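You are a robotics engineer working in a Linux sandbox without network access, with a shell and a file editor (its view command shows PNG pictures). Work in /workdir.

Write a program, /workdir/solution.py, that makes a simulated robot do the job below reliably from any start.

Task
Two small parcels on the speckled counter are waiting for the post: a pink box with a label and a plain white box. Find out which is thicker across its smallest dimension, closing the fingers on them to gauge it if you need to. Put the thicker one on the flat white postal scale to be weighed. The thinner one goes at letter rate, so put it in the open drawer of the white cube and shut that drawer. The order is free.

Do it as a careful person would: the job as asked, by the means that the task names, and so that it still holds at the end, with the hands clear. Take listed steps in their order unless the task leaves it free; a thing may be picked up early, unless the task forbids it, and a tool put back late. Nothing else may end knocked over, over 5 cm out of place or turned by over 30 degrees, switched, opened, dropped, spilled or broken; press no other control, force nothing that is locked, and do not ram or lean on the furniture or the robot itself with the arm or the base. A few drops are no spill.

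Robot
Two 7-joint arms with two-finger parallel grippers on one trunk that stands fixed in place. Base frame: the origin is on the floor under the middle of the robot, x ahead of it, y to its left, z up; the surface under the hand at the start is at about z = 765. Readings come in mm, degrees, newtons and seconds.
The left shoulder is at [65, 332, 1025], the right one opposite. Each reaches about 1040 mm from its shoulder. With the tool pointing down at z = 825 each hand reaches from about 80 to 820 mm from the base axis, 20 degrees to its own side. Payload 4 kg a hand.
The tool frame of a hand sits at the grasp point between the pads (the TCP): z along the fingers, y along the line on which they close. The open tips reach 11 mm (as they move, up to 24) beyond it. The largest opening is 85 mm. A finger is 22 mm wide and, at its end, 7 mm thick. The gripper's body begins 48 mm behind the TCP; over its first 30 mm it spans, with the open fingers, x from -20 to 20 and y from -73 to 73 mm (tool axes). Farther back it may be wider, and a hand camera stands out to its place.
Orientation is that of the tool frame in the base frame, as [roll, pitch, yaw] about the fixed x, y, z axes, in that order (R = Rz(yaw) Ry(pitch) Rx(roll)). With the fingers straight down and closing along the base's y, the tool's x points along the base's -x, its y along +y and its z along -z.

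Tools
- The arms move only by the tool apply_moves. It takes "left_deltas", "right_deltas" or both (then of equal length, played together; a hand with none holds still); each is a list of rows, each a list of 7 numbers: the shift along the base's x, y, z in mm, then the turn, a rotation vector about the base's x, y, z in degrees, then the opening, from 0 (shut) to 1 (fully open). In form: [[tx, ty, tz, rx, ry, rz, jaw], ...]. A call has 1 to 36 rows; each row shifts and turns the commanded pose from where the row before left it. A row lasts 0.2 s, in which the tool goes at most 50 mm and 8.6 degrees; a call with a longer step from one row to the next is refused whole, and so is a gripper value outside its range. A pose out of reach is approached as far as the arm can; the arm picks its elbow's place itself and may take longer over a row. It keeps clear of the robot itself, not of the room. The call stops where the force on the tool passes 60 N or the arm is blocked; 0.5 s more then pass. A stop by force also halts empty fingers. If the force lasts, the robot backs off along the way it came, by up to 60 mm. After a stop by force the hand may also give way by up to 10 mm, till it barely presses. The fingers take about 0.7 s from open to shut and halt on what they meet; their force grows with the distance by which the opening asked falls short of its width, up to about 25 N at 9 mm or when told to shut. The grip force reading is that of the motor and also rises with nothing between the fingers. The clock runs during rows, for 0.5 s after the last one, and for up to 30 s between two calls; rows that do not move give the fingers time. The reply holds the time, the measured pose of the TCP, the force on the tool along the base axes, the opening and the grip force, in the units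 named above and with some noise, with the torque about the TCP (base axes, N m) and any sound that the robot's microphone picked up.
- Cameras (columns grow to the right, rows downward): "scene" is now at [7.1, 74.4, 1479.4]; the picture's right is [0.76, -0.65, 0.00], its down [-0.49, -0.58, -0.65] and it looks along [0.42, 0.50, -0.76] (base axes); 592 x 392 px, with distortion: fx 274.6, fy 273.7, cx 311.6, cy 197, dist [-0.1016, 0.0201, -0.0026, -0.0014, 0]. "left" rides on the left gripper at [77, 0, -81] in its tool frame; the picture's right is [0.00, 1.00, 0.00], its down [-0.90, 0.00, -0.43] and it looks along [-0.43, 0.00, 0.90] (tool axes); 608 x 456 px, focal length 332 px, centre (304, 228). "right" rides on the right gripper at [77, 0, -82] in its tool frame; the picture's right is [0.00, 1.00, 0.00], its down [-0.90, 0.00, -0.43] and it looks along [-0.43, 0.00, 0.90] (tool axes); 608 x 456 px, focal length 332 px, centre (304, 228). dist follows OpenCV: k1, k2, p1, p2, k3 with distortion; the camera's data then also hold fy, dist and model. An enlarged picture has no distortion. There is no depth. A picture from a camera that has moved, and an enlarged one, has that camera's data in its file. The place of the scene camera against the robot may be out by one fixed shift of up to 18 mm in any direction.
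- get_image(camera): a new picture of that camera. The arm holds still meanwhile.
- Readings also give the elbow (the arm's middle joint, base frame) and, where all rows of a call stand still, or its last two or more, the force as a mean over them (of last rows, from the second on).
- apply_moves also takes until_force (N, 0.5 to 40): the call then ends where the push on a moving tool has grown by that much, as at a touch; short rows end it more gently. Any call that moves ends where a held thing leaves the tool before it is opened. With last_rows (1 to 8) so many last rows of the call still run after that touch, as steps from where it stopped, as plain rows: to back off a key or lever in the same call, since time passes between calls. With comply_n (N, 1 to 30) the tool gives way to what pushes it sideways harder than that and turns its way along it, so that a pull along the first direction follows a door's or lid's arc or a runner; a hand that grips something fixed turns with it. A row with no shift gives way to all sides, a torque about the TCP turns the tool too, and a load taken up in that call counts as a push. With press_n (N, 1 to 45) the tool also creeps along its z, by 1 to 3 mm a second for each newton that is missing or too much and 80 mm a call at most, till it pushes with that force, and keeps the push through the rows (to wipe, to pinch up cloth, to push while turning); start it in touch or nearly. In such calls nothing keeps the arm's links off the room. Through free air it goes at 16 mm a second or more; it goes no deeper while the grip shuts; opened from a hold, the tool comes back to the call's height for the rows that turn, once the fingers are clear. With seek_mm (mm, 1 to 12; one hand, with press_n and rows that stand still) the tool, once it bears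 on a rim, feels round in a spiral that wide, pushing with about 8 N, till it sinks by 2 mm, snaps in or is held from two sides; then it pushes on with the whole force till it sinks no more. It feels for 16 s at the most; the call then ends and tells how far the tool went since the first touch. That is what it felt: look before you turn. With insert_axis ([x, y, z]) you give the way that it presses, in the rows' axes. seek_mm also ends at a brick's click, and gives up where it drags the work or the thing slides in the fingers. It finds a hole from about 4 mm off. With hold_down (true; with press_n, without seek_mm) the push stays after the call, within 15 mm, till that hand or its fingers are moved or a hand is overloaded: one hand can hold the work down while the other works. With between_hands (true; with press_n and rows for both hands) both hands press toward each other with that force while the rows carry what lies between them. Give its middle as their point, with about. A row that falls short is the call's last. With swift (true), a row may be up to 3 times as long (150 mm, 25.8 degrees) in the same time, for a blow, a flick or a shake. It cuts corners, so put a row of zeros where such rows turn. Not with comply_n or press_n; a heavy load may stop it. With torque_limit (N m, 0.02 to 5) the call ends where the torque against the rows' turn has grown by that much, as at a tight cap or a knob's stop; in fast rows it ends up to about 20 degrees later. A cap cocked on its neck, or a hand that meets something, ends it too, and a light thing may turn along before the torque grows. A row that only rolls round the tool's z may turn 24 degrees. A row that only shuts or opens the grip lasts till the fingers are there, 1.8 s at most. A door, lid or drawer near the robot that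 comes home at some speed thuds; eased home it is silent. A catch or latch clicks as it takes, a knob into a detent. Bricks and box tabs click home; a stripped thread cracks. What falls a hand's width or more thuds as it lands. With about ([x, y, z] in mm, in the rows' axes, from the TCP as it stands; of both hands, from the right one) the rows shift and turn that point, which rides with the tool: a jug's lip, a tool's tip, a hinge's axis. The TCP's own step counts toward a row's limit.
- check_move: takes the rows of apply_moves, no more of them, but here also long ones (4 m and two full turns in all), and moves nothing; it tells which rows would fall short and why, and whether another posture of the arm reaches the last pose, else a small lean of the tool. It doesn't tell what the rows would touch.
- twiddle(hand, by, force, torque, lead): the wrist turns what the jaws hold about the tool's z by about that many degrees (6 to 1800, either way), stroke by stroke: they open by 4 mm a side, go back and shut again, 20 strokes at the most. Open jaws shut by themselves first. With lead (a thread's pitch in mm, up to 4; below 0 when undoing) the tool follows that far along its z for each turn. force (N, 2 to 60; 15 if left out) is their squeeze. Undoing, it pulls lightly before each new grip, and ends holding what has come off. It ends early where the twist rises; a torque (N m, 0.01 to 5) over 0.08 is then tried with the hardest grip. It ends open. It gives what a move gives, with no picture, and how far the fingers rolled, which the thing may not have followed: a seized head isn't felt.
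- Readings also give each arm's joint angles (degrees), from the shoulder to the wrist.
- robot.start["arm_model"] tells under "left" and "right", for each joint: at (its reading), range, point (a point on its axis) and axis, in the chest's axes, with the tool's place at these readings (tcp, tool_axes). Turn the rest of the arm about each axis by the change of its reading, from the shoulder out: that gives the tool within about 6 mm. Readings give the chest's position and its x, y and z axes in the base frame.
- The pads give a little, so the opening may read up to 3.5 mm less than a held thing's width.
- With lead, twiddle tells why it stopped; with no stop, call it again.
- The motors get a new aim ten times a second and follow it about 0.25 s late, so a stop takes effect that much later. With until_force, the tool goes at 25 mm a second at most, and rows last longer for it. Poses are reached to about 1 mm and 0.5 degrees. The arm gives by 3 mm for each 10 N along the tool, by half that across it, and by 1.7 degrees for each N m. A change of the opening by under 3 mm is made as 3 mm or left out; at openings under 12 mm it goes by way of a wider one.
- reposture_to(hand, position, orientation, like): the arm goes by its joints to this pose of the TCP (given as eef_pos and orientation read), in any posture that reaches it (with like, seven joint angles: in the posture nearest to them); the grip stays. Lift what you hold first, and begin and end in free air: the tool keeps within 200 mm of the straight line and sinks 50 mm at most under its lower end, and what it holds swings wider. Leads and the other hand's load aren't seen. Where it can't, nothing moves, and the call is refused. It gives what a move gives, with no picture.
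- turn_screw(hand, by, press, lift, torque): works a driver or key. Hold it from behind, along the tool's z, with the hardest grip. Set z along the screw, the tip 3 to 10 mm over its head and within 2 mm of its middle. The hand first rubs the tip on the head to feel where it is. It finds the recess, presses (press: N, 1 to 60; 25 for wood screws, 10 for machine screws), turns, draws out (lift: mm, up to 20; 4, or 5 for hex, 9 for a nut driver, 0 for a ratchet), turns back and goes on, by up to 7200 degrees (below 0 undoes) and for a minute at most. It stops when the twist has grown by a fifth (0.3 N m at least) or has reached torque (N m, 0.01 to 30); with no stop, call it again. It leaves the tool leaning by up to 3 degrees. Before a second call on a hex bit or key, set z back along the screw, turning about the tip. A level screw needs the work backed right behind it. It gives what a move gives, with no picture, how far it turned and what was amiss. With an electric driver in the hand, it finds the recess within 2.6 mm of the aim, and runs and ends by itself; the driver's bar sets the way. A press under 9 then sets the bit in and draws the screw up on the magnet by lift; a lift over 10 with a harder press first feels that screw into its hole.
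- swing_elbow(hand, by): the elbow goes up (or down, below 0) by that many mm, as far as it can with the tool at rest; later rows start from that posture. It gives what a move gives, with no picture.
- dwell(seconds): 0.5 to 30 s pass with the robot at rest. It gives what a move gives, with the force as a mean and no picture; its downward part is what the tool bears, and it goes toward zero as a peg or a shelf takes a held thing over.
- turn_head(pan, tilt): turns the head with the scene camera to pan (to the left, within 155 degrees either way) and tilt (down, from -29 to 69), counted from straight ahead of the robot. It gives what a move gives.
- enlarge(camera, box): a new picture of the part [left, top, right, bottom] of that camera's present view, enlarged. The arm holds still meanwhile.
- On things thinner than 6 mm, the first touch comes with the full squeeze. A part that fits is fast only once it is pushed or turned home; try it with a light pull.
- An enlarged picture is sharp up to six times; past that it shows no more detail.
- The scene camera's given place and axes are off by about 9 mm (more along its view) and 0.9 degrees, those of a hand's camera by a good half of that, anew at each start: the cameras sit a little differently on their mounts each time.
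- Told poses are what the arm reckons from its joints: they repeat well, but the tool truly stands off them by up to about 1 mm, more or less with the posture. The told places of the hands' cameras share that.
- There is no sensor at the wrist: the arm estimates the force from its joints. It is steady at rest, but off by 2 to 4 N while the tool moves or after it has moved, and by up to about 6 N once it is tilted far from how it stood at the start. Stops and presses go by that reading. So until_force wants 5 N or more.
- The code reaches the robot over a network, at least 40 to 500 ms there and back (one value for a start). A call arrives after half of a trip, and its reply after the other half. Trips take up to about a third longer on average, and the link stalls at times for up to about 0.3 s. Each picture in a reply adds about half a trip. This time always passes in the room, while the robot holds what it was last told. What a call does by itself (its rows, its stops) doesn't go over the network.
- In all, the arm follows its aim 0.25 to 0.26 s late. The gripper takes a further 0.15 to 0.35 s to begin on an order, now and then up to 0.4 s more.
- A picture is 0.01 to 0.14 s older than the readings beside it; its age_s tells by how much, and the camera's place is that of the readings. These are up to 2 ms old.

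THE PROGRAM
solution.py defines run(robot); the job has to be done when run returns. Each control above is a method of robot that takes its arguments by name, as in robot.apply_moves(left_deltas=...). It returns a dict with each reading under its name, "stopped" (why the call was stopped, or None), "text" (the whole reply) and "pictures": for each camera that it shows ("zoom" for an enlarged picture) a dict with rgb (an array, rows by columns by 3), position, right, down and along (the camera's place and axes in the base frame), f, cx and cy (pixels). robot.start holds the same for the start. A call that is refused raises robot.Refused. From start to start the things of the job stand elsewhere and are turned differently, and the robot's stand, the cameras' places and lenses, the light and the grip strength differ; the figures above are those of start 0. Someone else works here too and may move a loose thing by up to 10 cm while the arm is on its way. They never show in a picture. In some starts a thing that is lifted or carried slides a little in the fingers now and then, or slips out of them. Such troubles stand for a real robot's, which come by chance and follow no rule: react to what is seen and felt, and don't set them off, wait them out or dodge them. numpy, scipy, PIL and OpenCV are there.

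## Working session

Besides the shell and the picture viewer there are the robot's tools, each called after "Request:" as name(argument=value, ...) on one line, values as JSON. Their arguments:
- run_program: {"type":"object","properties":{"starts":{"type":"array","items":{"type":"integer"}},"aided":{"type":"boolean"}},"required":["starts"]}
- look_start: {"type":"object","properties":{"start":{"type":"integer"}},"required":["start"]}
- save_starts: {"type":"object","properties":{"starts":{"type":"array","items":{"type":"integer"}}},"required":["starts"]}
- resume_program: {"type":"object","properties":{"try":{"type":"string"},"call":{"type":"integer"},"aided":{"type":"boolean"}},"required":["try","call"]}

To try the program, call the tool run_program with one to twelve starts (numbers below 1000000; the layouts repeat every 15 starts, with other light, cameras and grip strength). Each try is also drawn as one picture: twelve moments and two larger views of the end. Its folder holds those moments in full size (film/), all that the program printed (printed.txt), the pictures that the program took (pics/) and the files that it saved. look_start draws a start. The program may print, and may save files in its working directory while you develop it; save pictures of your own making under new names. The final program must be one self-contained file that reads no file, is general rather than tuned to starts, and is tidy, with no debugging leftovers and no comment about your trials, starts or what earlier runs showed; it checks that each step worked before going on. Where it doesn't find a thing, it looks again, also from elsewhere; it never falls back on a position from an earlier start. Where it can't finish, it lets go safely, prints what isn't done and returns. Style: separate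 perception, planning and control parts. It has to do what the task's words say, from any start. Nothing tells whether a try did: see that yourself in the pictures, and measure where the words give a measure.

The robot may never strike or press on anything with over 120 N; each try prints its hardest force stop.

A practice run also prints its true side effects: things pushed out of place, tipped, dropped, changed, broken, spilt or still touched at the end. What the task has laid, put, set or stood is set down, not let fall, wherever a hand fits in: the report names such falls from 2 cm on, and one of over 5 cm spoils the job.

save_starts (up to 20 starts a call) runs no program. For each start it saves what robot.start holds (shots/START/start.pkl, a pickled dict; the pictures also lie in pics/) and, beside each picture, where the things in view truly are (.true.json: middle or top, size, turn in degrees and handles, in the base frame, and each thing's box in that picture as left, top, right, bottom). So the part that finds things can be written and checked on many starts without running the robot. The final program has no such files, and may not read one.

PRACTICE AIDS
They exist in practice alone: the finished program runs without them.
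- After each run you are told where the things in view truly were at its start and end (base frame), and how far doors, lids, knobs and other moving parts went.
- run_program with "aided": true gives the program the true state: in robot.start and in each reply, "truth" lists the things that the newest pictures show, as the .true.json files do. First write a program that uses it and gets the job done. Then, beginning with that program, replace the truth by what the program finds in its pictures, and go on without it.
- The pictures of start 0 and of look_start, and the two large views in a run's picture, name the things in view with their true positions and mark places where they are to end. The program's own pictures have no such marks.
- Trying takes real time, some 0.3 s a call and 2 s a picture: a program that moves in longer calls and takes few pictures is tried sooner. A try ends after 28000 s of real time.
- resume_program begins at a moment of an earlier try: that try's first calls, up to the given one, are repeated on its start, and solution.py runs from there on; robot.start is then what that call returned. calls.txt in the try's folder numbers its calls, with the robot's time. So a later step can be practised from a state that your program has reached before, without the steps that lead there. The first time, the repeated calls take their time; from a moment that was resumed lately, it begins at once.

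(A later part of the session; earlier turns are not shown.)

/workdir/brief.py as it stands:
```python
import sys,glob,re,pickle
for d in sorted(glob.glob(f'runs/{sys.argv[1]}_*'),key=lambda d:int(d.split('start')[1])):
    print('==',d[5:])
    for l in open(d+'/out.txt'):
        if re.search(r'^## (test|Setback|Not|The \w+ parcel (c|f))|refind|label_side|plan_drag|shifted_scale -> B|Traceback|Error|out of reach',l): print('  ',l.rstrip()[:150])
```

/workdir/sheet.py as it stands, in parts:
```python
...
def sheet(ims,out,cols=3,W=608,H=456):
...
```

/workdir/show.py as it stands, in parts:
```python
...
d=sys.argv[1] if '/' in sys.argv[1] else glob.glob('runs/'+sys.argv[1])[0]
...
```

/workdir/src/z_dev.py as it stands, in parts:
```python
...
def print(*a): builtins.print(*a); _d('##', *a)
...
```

Request:
run_program(starts=[0,4,6,9], aided=true)

```text
start 0: the program ran to its end; ended at 279 s after 127 calls; force stops 0; side effects: none; picture: runs/014_start0/film.png
truly, at the start (base frame, mm): tag pack middle [632.0, 198.0, 815.0], turned 122.0 degrees; postal scale pan top [710.0, 429.0, 783.0], turned 0.0 degrees; clip box middle [458.0, 324.0, 777.0], turned 116.0 degrees; white cube lower drawer compartment top [481.0, 822.0, 786.0], turned -90.0 degrees; white cube lower drawer middle [463.0, 822.0, 835.0], slid to 200.0 (shut 0.0, open 225.0); white backdrop board middle [490.0, -154.0, 767.0], turned 3.0 degrees
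truly, at the end (base frame, mm): tag pack middle [537.0, 432.0, 790.0], turned -5.0 degrees; postal scale pan top [710.0, 429.0, 783.0], turned 0.0 degrees; clip box middle [458.0, 324.0, 777.0], turned 116.0 degrees; white cube lower drawer middle [463.0, 822.0, 835.0], slid to 200.0 (shut 0.0, open 225.0); sewing machine start button middle [557.0, -710.0, 950.0], slid to -0.0 (shut 0.0, open 3.0); postal scale middle [710.0, 411.0, 774.0], turned 0.0 degrees
truly, parts that move: white cube lower drawer slides from 0 (shut) to 225 (open) mm: 200 at the start, 200 to 200 on the way, 200 at the end; postal scale tare button slides from 0 (shut) to 2 (open) mm: -0 at the start, -0 to -0 on the way, -0 at the end; white cube upper drawer slides from 0 (shut) to 225 (open) mm: 0 at the start, 0 to 0 on the way, 0 at the end; white desk upper corner drawer slides from 0 (shut) to 268 (open) mm: 0 at the start, 0 to 0 on the way, 0 at the end; sewing machine start button slides from 0 (shut) to 3 (open) mm: -0 at the start, -0 to -0 on the way, -0 at the end
Thickness: pink 23 mm, white 49 mm.
Setback with the white parcel: test drop.
Setback with the white parcel: test drop.
Setback with the white parcel: test drop.
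Setback with the white parcel: test drop.
Not done: putting the white parcel on the scale (it lies so that it is too wide for the fingers).

start 4: the program ran to its end; ended at 819 s after 310 calls; force stops 0; side effects: none; picture: runs/014_start4/film.png
truly, at the start (base frame, mm): tag pack middle [423.0, 147.0, 815.0], turned -113.0 degrees; postal scale pan top [610.0, 348.0, 783.0], turned 0.0 degrees; clip box middle [384.0, 372.0, 777.0], turned -128.0 degrees; white cube lower drawer compartment top [431.0, 772.0, 786.0], turned -90.0 degrees; white cube lower drawer middle [413.0, 772.0, 835.0], slid to 200.0 (shut 0.0, open 225.0); white backdrop board middle [390.0, -235.0, 767.0], turned 3.0 degrees; scrunchie middle [180.0, 650.0, 738.0], turned 52.0 degrees; white cube upper drawer middle [613.0, 772.0, 995.0], slid to 0.0 (shut 0.0, open 225.0); beaded wooden stand middle [630.0, 760.0, 1179.0], turned 0.0 degrees; postal scale middle [610.0, 330.0, 774.0], turned 0.0 degrees; scrunchie middle [180.0, 750.0, 738.0], turned 1.0 degrees
truly, at the end (base frame, mm): tag pack middle [504.0, 347.0, 829.0], turned -90.0 degrees; postal scale pan top [610.0, 348.0, 783.0], turned 0.0 degrees; clip box middle [384.0, 372.0, 777.0], turned -128.0 degrees; white cube lower drawer middle [413.0, 772.0, 835.0], slid to 200.0 (shut 0.0, open 225.0); postal scale middle [610.0, 330.0, 774.0], turned 0.0 degrees; white backdrop board middle [390.0, -235.0, 767.0], turned 3.0 degrees
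truly, parts that move: white cube lower drawer slides from 0 (shut) to 225 (open) mm: 200 at the start, 200 to 200 on the way, 200 at the end; white cube upper drawer slides from 0 (shut) to 225 (open) mm: 0 at the start, 0 to 0 on the way, 0 at the end; postal scale tare button slides from 0 (shut) to 2 (open) mm: -0 at the start, -0 to -0 on the way, -0 at the end; white desk upper corner drawer slides from 0 (shut) to 268 (open) mm: 0 at the start, 0 to 0 on the way, 0 at the end
Thickness: pink 24 mm, white 48 mm.
Setback with the white parcel: the fingers did not take hold.
Setback with the white parcel: it slipped out of the fingers.
Setback with the white parcel: test drop.
Setback with the white parcel: the arm fell short of its aim.
Setback with the white parcel: it is not where it was.
Setback with the white parcel: it is not where it was.
Setback with the white parcel: the arm fell short of its aim.
Setback with the white parcel: it is not where it was.
Setback with the white parcel: the arm fell short of its aim.
Setback with the white parcel: the arm fell short of its aim.
Setback with the white parcel: it is not where it was.
Setback with the white parcel: the arm fell short of its aim.
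Not done: putting the white parcel on the scale (none of the tries worked).

start 6: the program ran to its end; ended at 452 s after 191 calls; force stops 0; side effects: none; picture: runs/014_start6/film.png
truly, at the start (base frame, mm): tag pack middle [498.0, 194.0, 815.0], turned -103.0 degrees; postal scale pan top [660.0, 301.0, 783.0], turned 0.0 degrees; clip box middle [435.0, 329.0, 777.0], turned -77.0 degrees; white cube lower drawer compartment top [431.0, 772.0, 786.0], turned -90.0 degrees; white cube lower drawer middle [413.0, 772.0, 835.0], slid to 200.0 (shut 0.0, open 225.0); white backdrop board middle [440.0, -282.0, 767.0], turned 3.0 degrees
truly, at the end (base frame, mm): tag pack middle [659.0, 300.0, 833.0], turned -180.0 degrees; postal scale pan top [660.0, 301.0, 783.0], turned 0.0 degrees; clip box middle [433.0, 329.0, 777.0], turned -78.0 degrees; white cube lower drawer middle [413.0, 772.0, 835.0], slid to 200.0 (shut 0.0, open 225.0); white backdrop board middle [440.0, -282.0, 767.0], turned 3.0 degrees; label printer print button middle [611.0, 690.0, 1272.0], slid to -0.0 (shut 0.0, open 3.0); postal scale middle [660.0, 283.0, 774.0], turned 0.0 degrees
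truly, parts that move: white cube lower drawer slides from 0 (shut) to 225 (open) mm: 200 at the start, 200 to 200 on the way, 200 at the end; label printer print button slides from 0 (shut) to 3 (open) mm: -0 at the start, -0 to -0 on the way, -0 at the end; white cube upper drawer slides from 0 (shut) to 225 (open) mm: 0 at the start, 0 to 0 on the way, 0 at the end; postal scale tare button slides from 0 (shut) to 2 (open) mm: -0 at the start, -0 to -0 on the way, -0 at the end; white desk upper corner drawer slides from 0 (shut) to 268 (open) mm: 0 at the start, 0 to 0 on the way, 0 at the end
Thickness: pink 24 mm, white 47 mm.
Setback with the white parcel: test drop.
Setback with the white parcel: test drop.
Setback with the white parcel: test drop.
Setback with the white parcel: test drop.
Setback with the white parcel: the arm fell short of its aim.
Setback with the white parcel: it slipped out of the fingers.
The white parcel is on the scale.

start 9: the program ran to its end; ended at 311 s after 147 calls; force stops 0; side effects: none; picture: runs/014_start9/film.png
truly, at the start (base frame, mm): tag pack middle [412.0, 241.0, 815.0], turned 100.0 degrees; postal scale pan top [660.0, 384.0, 783.0], turned 0.0 degrees; clip box middle [414.0, 500.0, 777.0], turned -122.0 degrees; white cube lower drawer middle [413.0, 872.0, 835.0], slid to 200.0 (shut 0.0, open 225.0); white backdrop board middle [440.0, -199.0, 767.0], turned 3.0 degrees; label printer print button middle [611.0, 790.0, 1272.0], slid to -0.0 (shut 0.0, open 3.0)
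truly, at the end (base frame, mm): tag pack middle [660.0, 387.0, 828.0], turned 179.0 degrees; postal scale pan top [661.0, 384.0, 783.0], turned 0.0 degrees; clip box middle [414.0, 500.0, 777.0], turned -122.0 degrees; white cube lower drawer middle [413.0, 872.0, 835.0], slid to 200.0 (shut 0.0, open 225.0); sewing machine reverse button middle [507.0, -660.0, 985.0], slid to -0.0 (shut 0.0, open 3.0); sewing machine start button middle [507.0, -660.0, 950.0], slid to -0.0 (shut 0.0, open 3.0); postal scale middle [661.0, 366.0, 774.0], turned 0.0 degrees; sewing machine needle bar middle [556.0, -675.0, 899.0], slid to 0.3 (shut 0.0, open 20.0); white backdrop board middle [440.0, -199.0, 767.0], turned 3.0 degrees; sewing machine bobbin door middle [442.0, -675.0, 806.0], turned to 0.0 degrees (shut 0.0, open 92.0); sewing machine presser foot middle [571.0, -675.0, 877.0], slid to 0.1 (shut 0.0, open 12.0); leather bookmark middle [320.0, -670.0, 766.0], turned -90.0 degrees
truly, parts that move: white cube lower drawer slides from 0 (shut) to 225 (open) mm: 200 at the start, 200 to 200 on the way, 200 at the end; label printer print button slides from 0 (shut) to 3 (open) mm: -0 at the start, -0 to -0 on the way, -0 at the end; postal scale tare button slides from 0 (shut) to 2 (open) mm: -0 at the start, -0 to -0 on the way, -0 at the end; sewing machine reverse button slides from 0 (shut) to 3 (open) mm: -0 at the start, -0 to -0 on the way, -0 at the end; sewing machine start button slides from 0 (shut) to 3 (open) mm: -0 at the start, -0 to -0 on the way, -0 at the end; sewing machine needle bar slides from 0 (shut) to 20 (open) mm: 0.3 at the start, 0.3 to 0.3 on the way, 0.3 at the end; sewing machine bobbin door turns from 0 (shut) to 92 (open) degrees: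 0 at the start, 0 to 0 on the way, 0 at the end; sewing machine presser foot slides from 0 (shut) to 12 (open) mm: 0.1 at the start, 0.1 to 0.1 on the way, 0.1 at the end
Thickness: pink 24 mm, white 49 mm.
Setback with the white parcel: test drop.
Setback with the white parcel: test drop.
Setback with the white parcel: test drop.
Setback with the white parcel: test drop.
The white parcel is on the scale.
```

```bash
cd /workdir && python3 brief.py 014 | cut -c1-140; echo; awk '/test drop row/{c++} c>=1' runs/014_start4/out.txt | grep -v -E "set_opening|views_from|unwind" | head -40 | cut -c1-230
```

```text
== 014_start0
   ## test drop row 3, pan x 710
   ## Setback with the white parcel: test drop.
     refind_parcel -> Box([597.9 422.6 825.3] [48.7 88.  99.1] yaw=92 tilt=19) t=5.7 s=0.88
   ## test drop row 3, pan x 710
   ## Setback with the white parcel: test drop.
     refind_parcel -> Box([627.8 426.  830.1] [48.7 88.  99.1] yaw=-0 tilt=0) t=9.8 s=0.74
   ## test drop row 1, pan x 710
   ## Setback with the white parcel: test drop.
     refind_parcel -> Box([582.6 425.8 823. ] [48.7 88.  99.1] yaw=88 tilt=14) t=7.2 s=0.79
   ## test drop row 2, pan x 710
   ## Setback with the white parcel: test drop.
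     refind_parcel -> Box([537.  430.1 789.3] [88.  99.1 48.7] yaw=88 tilt=0) t=8.0 s=0.84
   ## Not done: putting the white parcel on the scale (it lies so that it is too wide for the fingers).
== 014_start4
   ## Setback with the white parcel: the fingers did not take hold.
     refind_parcel -> Box([423.6 150.  813.4] [48.5 88.1 99.1] yaw=67 tilt=0) t=7.6 s=0.64
   ## Setback with the white parcel: it slipped out of the fingers.
     refind_parcel -> Box([452.8 255.4 814. ] [48.5 88.1 99.1] yaw=76 tilt=0) t=7.5 s=0.63
   ## test drop row 3, pan x 610
   ## Setback with the white parcel: test drop.
     refind_parcel -> None t=8.9 s=0.35
     refind_parcel -> None t=8.0 s=0.43
     refind_parcel -> None t=21.6 s=0.38
   115 views_from/travel/move 284.0 [657.0, 64.6, 1049.6] [-180.    0.    6.] q [ 23  62 -45   4  44 115 -32] F [1.3, 0.6, -3.2] w 85.1 0.0 
   ## Setback with the white parcel: the arm fell short of its aim.
     refind_parcel -> Box([504.5 349.1 827.6] [48.5 88.1 99.1] yaw=90 tilt=23) t=6.5 s=0.56
   ## Setback with the white parcel: it is not where it was.
     refind_parcel -> Box([504.6 349.4 826.8] [48.5 88.1 99.1] yaw=90 tilt=23) t=8.3 s=0.60
   ## Setback with the white parcel: it is not where it was.
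     refind_parcel -> None t=7.4 s=0.43
     refind_parcel -> None t=6.9 s=0.30
     refind_parcel -> None t=19.3 s=0.37
   177 views_from/travel/move 446.6 [657.0, 63.9, 1050.8] [-180.   -0.    6.] q [ 24  63 -46   2  46 116 -31] F [-0.2, 0.4, -2.1] w 85.1 0.0
   ## Setback with the white parcel: the arm fell short of its aim.
     refind_parcel -> Box([504.6 349.3 827.2] [48.5 88.1 99.1] yaw=90 tilt=23) t=11.1 s=0.61
   ## Setback with the white parcel: it is not where it was.
     refind_parcel -> None t=6.4 s=0.42
     refind_parcel -> None t=6.8 s=0.33
     refind_parcel -> None t=15.8 s=0.39
   225 views_from/travel/move 577.5 [657.8, 63.1, 1049.3] [180.   0.   5.] q [ 23  63 -48   4  47 115 -31] F [0.4, -0.2, -1.4] w 85.1 0.1  {
   ## Setback with the white parcel: the arm fell short of its aim.
     refind_parcel -> None t=6.4 s=0.40
     refind_parcel -> None t=11.1 s=0.30
     refind_parcel -> None t=25.3 s=0.37
   259 views_from/travel/move 681.7 [659.8, 63.2, 1048.3] [-180.   -0.    5.] q [ 24  63 -46   1  46 116 -30] F [-0.4, 1.4, -2.8] w 85.1 0.0
   ## Setback with the white parcel: the arm fell short of its aim.
     refind_parcel -> Box([504.9 349.5 827.2] [48.5 88.1 99.1] yaw=90 tilt=23) t=9.6 s=0.59
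   ## Setback with the white parcel: it is not where it was.
     refind_parcel -> None t=7.5 s=0.43
     refind_parcel -> None t=8.8 s=0.32
     refind_parcel -> None t=15.8 s=0.40
   307 views_from/travel/move 812.8 [658.9, 64.4, 1049.1] [180.  -0.   5.] q [ 22  62 -49   6  47 114 -32] F [-0.8, 0.8, -1.4] w 85.1 0.1  {
   ## Setback with the white parcel: the arm fell short of its aim.
   ## Not done: putting the white parcel on the scale (none of the tries worked).
== 014_start6
   ## test drop row 1, pan x 659
   ## Setback with the white parcel: test drop.
     refind_parcel -> Box([535.4 300.4 824.3] [47.3 88.6 98.7] yaw=88 tilt=15) t=8.1 s=0.69
   ## test drop row 3, pan x 659
   ## Setback with the white parcel: test drop.
     refind_parcel -> Box([578.1 299.3 834. ] [47.3 88.6 98.7] yaw=-0 tilt=0) t=8.3 s=0.65
   ## test drop row 1, pan x 659
   ## Setback with the white parcel: test drop.
     refind_parcel -> Box([540.3 299.4 825.5] [47.3 88.6 98.7] yaw=90 tilt=17) t=7.5 s=0.78
   ## test drop row 2, pan x 659
   ## Setback with the white parcel: test drop.
     refind_parcel -> None t=7.1 s=0.27
     refind_parcel -> None t=7.9 s=0.40
     refind_parcel -> None t=16.6 s=0.41
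   141 views_from/travel/move 343.9 [657.7, 63.9, 1048.8] [180.   0.   6.] q [ 23  63 -46   2  44 115 -31] F [2.0, -0.4, 2.4] w 85.2 0.1  {'
   ## Setback with the white parcel: the arm fell short of its aim.
     refind_parcel -> Box([543.9 299.  826.4] [47.3 88.6 98.7] yaw=92 tilt=17) t=5.7 s=0.72
   ## Setback with the white parcel: it slipped out of the fingers.
     refind_parcel -> Box([524.3 291.6 823.7] [47.3 88.6 98.7] yaw=95 tilt=13) t=6.7 s=0.71
== 014_start9
   ## test drop row 3, pan x 661
   ## Setback with the white parcel: test drop.
     refind_parcel -> Box([489.8 382.4 809.4] [49.  98.5 88.9] yaw=90 tilt=0) t=6.7 s=0.83
   ## test drop row 3, pan x 661
   ## Setback with the white parcel: test drop.
     refind_parcel -> Box([554.9 386.1 822.5] [49.  98.5 88.9] yaw=90 tilt=18) t=6.8 s=0.86
   ## test drop row 1, pan x 661
   ## Setback with the white parcel: test drop.
     refind_parcel -> Box([551.5 380.5 810.7] [49.  98.5 88.9] yaw=0 tilt=0) t=7.5 s=0.79
   ## test drop row 2, pan x 661
   ## Setback with the white parcel: test drop.
     refind_parcel -> Box([550.1 383.7 821.5] [49.  98.5 88.9] yaw=92 tilt=16) t=7.2 s=0.89

## test drop row 3, pan x 610
## Setback with the white parcel: test drop.
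81 let_go/rise/move 183.9 [538.4, 346.7, 1005.3] [-180.   -0.    0.] q [-12  26 -16  82   8  73  -4] F [0.5, 1.0, -2.9] w 76.9 0.1  
82 go_home/travel/move 187.7 [400.6, 380.6, 1100.1] [180.   0.  90.] q [ -9   4  -1  92   0  83 -81] F [0.7, 1.1, -2.1] w 76.9 0.1  
  refind_parcel -> None t=8.9 s=0.35
  refind_parcel -> None t=8.0 s=0.43
  refind_parcel -> None t=21.6 s=0.38
## Setback with the white parcel: the arm fell short of its aim.
117 go_home/travel/move 289.4 [400.0, 379.2, 1098.7] [180.   0.  90.] q [-50   8 -48  91   6  84 -88] F [0.8, -0.8, -1.1] w 85.1 0.0  
  refind_parcel -> Box([504.5 349.1 827.6] [48.5 88.1 99.1] yaw=90 tilt=23) t=6.5 s=0.56
  plan_grasp -> Reach(Pose([491.5 348.3 858.6] [-0.4  7.7  1.5]) open=84 room=14.0 out=[[483.0, 347.0, 918.0], [483.0, 347.0, 1005.0]]) t=0.1 
126 approach/travel/move 313.7 [484.5, 347.3, 1004.9] [-179.   -8.   -1.] q [-20  14 -23 100   8  59  -5] F [-0.1, 0.2, -2.8] w 85.1 0.0  
127 pick_up/approach/move 315.7 [483.8, 347.1, 906.6] [-179.   -8.   -0.] q [-17  22 -20 110  13  42 -10] F [-0.7, 1.1, -2.6] w 85.1 0.2  
128 pic 37 approach
  track_parcel -> None t=0.2 s=0.37
## Setback with the white parcel: it is not where it was.
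130 let_go/rise/move 319.3 [476.5, 344.8, 1005.8] [-178.   -8.   -0.] q [-18  13 -21 101   8  60  -5] F [0.2, -0.6, -0.3] w 85.1 0.1  
131 go_home/travel/move 322.8 [400.1, 380.5, 1099.1] [180.  -0.  90.] q [-15   4  -7  92   0  83 -82] F [-0.9, 0.2, -0.5] w 85.1 0.1  
  refind_parcel -> Box([504.6 349.4 826.8] [48.5 88.1 99.1] yaw=90 tilt=23) t=8.3 s=0.60
  plan_grasp -> Reach(Pose([491.6 348.4 857.7] [0.1 7.8 1.9]) open=84 room=14.0 out=[[483.0, 346.0, 917.0], [483.0, 346.0, 1005.0]]) t=0.1 
140 approach/travel/move 345.9 [482.2, 347.4, 1004.9] [-178.   -8.    1.] q [-24  15 -28 100  10  60  -9] F [1.4, 0.6, -1.5] w 85.1 0.0  
141 pick_up/approach/move 347.9 [484.8, 345.5, 906.7] [-178.   -8.   -0.] q [-21  23 -26 110  18  43 -16] F [0.6, 2.1, -0.2] w 85.1 0.1  
142 pic 41 approach
  track_parcel -> None t=0.2 s=0.35
## Setback with the white parcel: it is not where it was.
144 let_go/rise/move 351.4 [476.2, 343.9, 1005.0] [-178.   -8.   -0.] q [-24  14 -29 101  11  59  -8] F [1.1, 0.3, -2.0] w 85.1 0.0  
145 go_home/travel/move 354.9 [400.9, 380.3, 1099.9] [180.   0.  90.] q [-21   5 -13  92   1  84 -83] F [-0.9, -0.5, -1.6] w 85.1 0.0  
  refind_parcel -> None t=7.4 s=0.43
  refind_parcel -> None t=6.9 s=0.30
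  refind_parcel -> None t=19.3 s=0.37
## Setback with the white parcel: the arm fell short of its aim.
179 go_home/travel/move 451.5 [399.6, 380.3, 1100.2] [180.   0.  90.] q [-52   8 -49  91   6  84 -87] F [-0.1, -0.6, -3.2] w 85.1 0.1  
  refind_parcel -> Box([504.6 349.3 827.2] [48.5 88.1 99.1] yaw=90 tilt=23) t=11.1 s=0.61
  plan_grasp -> Reach(Pose([491.6 348.5 858.1] [0.1 7.8 1.3]) open=84 room=14.0 out=[[484.0, 347.0, 918.0], [484.0, 347.0, 1005.0]]) t=0.1 
188 approach/travel/move 480.1 [484.0, 346.7, 1006.0] [-178.   -8.    0.] q [-17  14 -20 100   7  60  -5] F [1.1, -0.2, -2.6] w 85.1 0.0  
189 pick_up/approach/move 482.2 [484.6, 348.0, 905.9] [-179.   -7.    0.] q [-17  22 -20 110  13  43 -10] F [0.1, -1.9, 0.3] w 85.1 0.0  
190 pic 60 approach
  track_parcel -> None t=0.2 s=0.36
## Setback with the white parcel: it is not where it was.
192 let_go/rise/move 485.9 [476.9, 346.1, 1005.4] [-179.   -8.    0.] q [-19  13 -22 101   7  59  -5] F [1.0, -0.4, -2.2] w 85.1 0.0  
```

```bash
cd /workdir && grep -n "did not take hold" -B14 runs/014_start4/out.txt | cut -c1-200; echo; grep -n "fell short" -B8 runs/014_start6/out.txt | cut -c1-230
```

```text
22-## Thickness: pink 24 mm, white 48 mm.
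23-  plan_grasp -> Reach(Pose([383.7 373.2 786.4] [-37.8  -0.    0. ]) open=85 room=12.3 out=[[384.0, 373.0, 846.0], [384.0, 373.0, 1005.0]]) t=0.2 
24-  plan_grasp -> Reach(Pose([422.8 148.3 848.1] [-22.6  -0.    0. ]) open=84 room=14.0 out=[[423.0, 148.0, 908.0], [423.0, 148.0, 1005.0]]) t=0.2 
25-17 approach/travel/set_opening 58.8 [299.8, 450.5, 1080.0] [180.  15. -90.] q [-65 -12 -44 109   6  74 110] F [1.1, -1.1, -1.8] w 85.1 0.1  
26-18 approach/travel/move 62.1 [423.5, 147.4, 1005.2] [-180.    0.  -22.] q [ -6  22 -46  94  16  71 -21] F [-0.1, 0.3, -2.4] w 85.1 0.1  
27-19 pick_up/approach/move 64.4 [422.7, 148.0, 893.4] [180.  -0. -23.] q [ -2  30 -41 106  24  53 -27] F [1.7, 0.8, 0.4] w 85.1 0.0  
28-20 pic 7 approach
29-  track_parcel -> Box([423.9 149.1 814.6] [48.5 88.1 99.1] yaw=67 tilt=0) t=0.2 s=0.74
30-21 pick_up/feel_along/move 67.6 [423.1, 149.0, 848.0] [180.  -0. -23.] q [  0  34 -37 110  28  46 -31] F [-0.3, 1.0, -2.8] w 85.1 0.0  
31-22 grip/gauge/set_opening 68.9 [423.1, 149.1, 848.3] [180.  -0. -23.] q [  0  34 -37 110  28  46 -31] F [-0.4, 0.9, -2.7] w 54.5 0.1  
32-23 grip/gauge/set_opening 70.3 [423.1, 149.0, 848.3] [180.  -0. -23.] q [  0  34 -37 110  28  46 -31] F [-0.7, 1.0, -2.5] w 51.2 0.5  
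33-24 grip/gauge/set_opening 71.7 [422.9, 149.1, 848.5] [180.  -0. -23.] q [  0  34 -37 110  28  46 -30] F [-0.5, 1.2, -2.1] w 48.8 13.3  
34-25 pick_up/grip/set_opening 73.0 [422.8, 149.2, 848.4] [180.  -0. -23.] q [  0  34 -37 110  28  46 -30] F [0.0, 0.7, -2.9] w 53.1 0.0  
35-26 pick_up/grip/set_opening 74.3 [422.8, 149.2, 848.5] [180.  -0. -23.] q [  0  34 -37 110  28  46 -30] F [-0.1, 0.6, -2.7] w 46.9 2.5  
36:## Setback with the white parcel: the fingers did not take hold.

187-135 views_from/travel/move 314.4 [299.7, 450.2, 1079.7] [180.  16. -90.] q [-102   24 -119  109   35   89   68] F [2.9, 0.9, 1.1] w 85.2 0.1  
188-136 pic 40 views_from
189-  refind_parcel -> None t=16.6 s=0.41
190-137 views_from/travel/move 337.0 [440.5, 380.2, 1051.1] [180.  -0.  72.] q [-42  15 -44  92  11  76 -76] F [1.8, 2.3, 0.8] w 85.2 0.1  
191-138 pic 41 views_from
192-139 views_from/travel/move 339.9 [390.1, 110.3, 1050.7] [180.   0.  72.] q [  -4   19  -52   90   15   78 -121] F [1.7, 0.6, 0.1] w 85.2 0.1  
193-140 pic 42 views_from
194-141 views_from/travel/move 343.9 [657.7, 63.9, 1048.8] [180.   0.   6.] q [ 23  63 -46   2  44 115 -31] F [2.0, -0.4, 2.4] w 85.2 0.1  {'left hand out of reach, approached as far as the arm can': 'row 12 (row 12: joint 4, 6 at
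195:## Setback with the white parcel: the arm fell short of its aim.
```

```bash
cd /workdir && cat show.py; grep -E "pic [0-9]+|refind|track_parcel" runs/014_start4/out.txt | sed -n 18,56p | cut -c1-120 | tr '\n' ';' | cut -c1-1800; echo; grep -E "plan_release|test drop row" runs/014_start0/out.txt | cut -c1-190; python3 - <<'EOF'
import glob,re,numpy as np
F=[]
for f in glob.glob('runs/0*/out.txt'):
    for l in open(f):
        m=re.search(r' w ([\d.]+) ([\d.]+)',l)
        if m and 44<float(m.group(1))<52 and float(m.group(2))>1.5 and 'set_opening' in l: F.append((float(m.group(2)),float(m.group(1)),f[5:-8],l.split()[1]))
F.sort(); print(len(F),F[:4],F[-8:],sep='\n')
EOF
```

```text
from dev import *
d=sys.argv[1] if '/' in sys.argv[1] else glob.glob('runs/'+sys.argv[1])[0]
L=load(d); m=calibrate_mount([mkview(l) for l in L[:7]]) if not os.path.exists(d+'/calib2.pkl') else calib(d,L)
pickle.dump(m,open(d+'/calib2.pkl','wb'))
ims=[]
for i in map(int,sys.argv[2:]):
    l=L[i]; v=mkview(l,m)
    im=draw(v,[Box(*f[1]) for f in l.get('fits',[]) if f[1] is not None])
    cv2.putText(im,f"{i} {l['tag']} "+' '.join(f"{f[0]}:{f[2]:.2f}" for f in l.get('fits',[])),(30,20),0,0.5,(0,0,255),1)
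    ims.append(im)
    for t in l['truth'] or []:
        if t['name'] in('clip box','tag pack','shelf pack'): print(i,{k:v for k,v in t.items() if k!='box'})
sheet(ims,'viz/sheet.png',cols=min(3,len(ims)))
60 pic 14 views_from;62 pic 15 views_from;  refind_parcel -> Box([452.8 255.4 814. ] [48.5 88.1 99.1] yaw=76 tilt=0) t=7.5 s=0.63;66 pic 16 approach;  track_parcel -> Box([453.3 255.1 814. ] [48.5 88.1 99.1] yaw=77 tilt=0) t=0.2 s=0.44;75 pic 17 check_held;77 pic 18 check_held;86 pic 19 views_from;88 pic 20 views_from;90 pic 21 views_from;  refind_parcel -> None t=8.9 s=0.35;92 pic 22 views_from;94 pic 23 views_from;96 pic 24 views_from;  refind_parcel -> None t=8.0 s=0.43;98 pic 25 views_from;100 pic 26 views_from;102 pic 27 views_from;104 pic 28 views_from;106 pic 29 views_from;108 pic 30 views_from;110 pic 31 views_from;  refind_parcel -> None t=21.6 s=0.38;112 pic 32 views_from;114 pic 33 views_from;120 pic 34 views_from;122 pic 35 views_from;124 pic 36 views_from;  refind_parcel -> Box([504.5 349.1 827.6] [48.5 88.1 99.1] yaw=90 tilt=23) t=6.5 s=0.56;128 pic 37 approach;  track_parcel -> None t=0.2 s=0.37;134 pic 38 views_from;136 pic 39 views_from;138 pic 40 views_from;  refind_parcel -> Box([504.6 349.4 826.8] [48.5 88.1 99.1] yaw=90 tilt=23) t=8.3 s=0.60;142 pic 41 approach;  track_parcel -> None t=0.2 s=0.35;148 pic 42 views_from;150 pic 43 views_from;

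  plan_release -> Reach(Pose([710.5 428.4 866.3] [ 0.  -0.2 -0.1]) open=62 room=14.0 out=[[711.0, 428.0, 876.0]]) t=0.0 
  plan_release -> Reach(Pose([710.3 428.7 870.1] [ 0.   0.  -0.1]) open=62 room=14.0 out=[[710.0, 429.0, 880.0]]) t=0.1 
## test drop row 3, pan x 710
  plan_release -> Reach(Pose([707.7 428.1 868. ] [ 90.  -13.7  -0.2]) open=62 room=14.0 out=[[708.0, 431.0, 878.0]]) t=0.0 
  plan_release -> Reach(Pose([710.5 429.1 868.1] [ 90.  -13.2  -0.2]) open=62 room=14.0 out=[[710.0, 431.0, 878.0]]) t=0.0 
## test drop row 3, pan x 710
  plan_release -> Reach(Pose([709.4 426.5 863.8] [ 0.  -0.2  0.4]) open=62 room=14.0 out=[[709.0, 426.0, 874.0]]) t=0.1 
  plan_release -> Reach(Pose([707.4 428.8 864.3] [0.  0.3 0.4]) open=62 room=14.0 out=[[707.0, 429.0, 874.0]]) t=0.1 
## test drop row 1, pan x 710
  plan_release -> Reach(Pose([707.5 426.4 865.1] [ 90.  -14.7  -0. ]) open=62 room=14.0 out=[[707.0, 429.0, 875.0]]) t=0.0 
  plan_release -> Reach(Pose([708.8 427.7 865.5] [ 90.  -14.7  -0. ]) open=62 room=14.0 out=[[709.0, 430.0, 876.0]]) t=0.0 
## test drop row 2, pan x 710
157
[(1.8, 49.5, '010_start22', 'gauge/set_opening/command'), (2.0, 49.7, '008_start1', 'grip/gauge/set_opening'), (2.4, 49.8, '011_start0', 'grip/gauge/set_opening'), (2.5, 46.9, '014_start4', 'pick_up/grip/set_opening')]
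[(14.1, 49.3, '008_start2', 'grip/gauge/set_opening'), (14.4, 49.2, '010_start12', 'grip/set_opening/command'), (14.5, 48.7, '009_start9', 'grip/set_opening/command'), (14.5, 48.8, '009_start11', 'gauge/set_opening/command'), (14.6, 49.2, '012_start12', 'grip/gauge/set_opening'), (15.0, 48.7, '010_start9', 'grip/set_opening/command'), (15.6, 48.7, '010_start9', 'grip/set_opening/command'), (15.8, 49.2, '010_start12', 'gauge/set_opening/command')]
```

```bash
cd /workdir && python3 show.py runs/014_start4 19 20 21 34 36 37 | head -2; python3 - <<'EOF'
import cv2
im=cv2.imread('/workdir/viz/sheet.png'); print(im.shape)
EOF
```

```text
19 {'name': 'tag pack', 'centre': [504.0, 347.0, 829.0], 'size': [50.0, 90.0, 100.0], 'yaw': -90.0, 'tilt': 23, 'foot_top_z': [765.0, 892.0]}
19 {'name': 'clip box', 'centre': [384.0, 372.0, 777.0], 'size': [60.0, 90.0, 25.0], 'yaw': -128.0, 'tilt': 0, 'foot_top_z': [765.0, 790.0]}
(912, 1824, 3)
```

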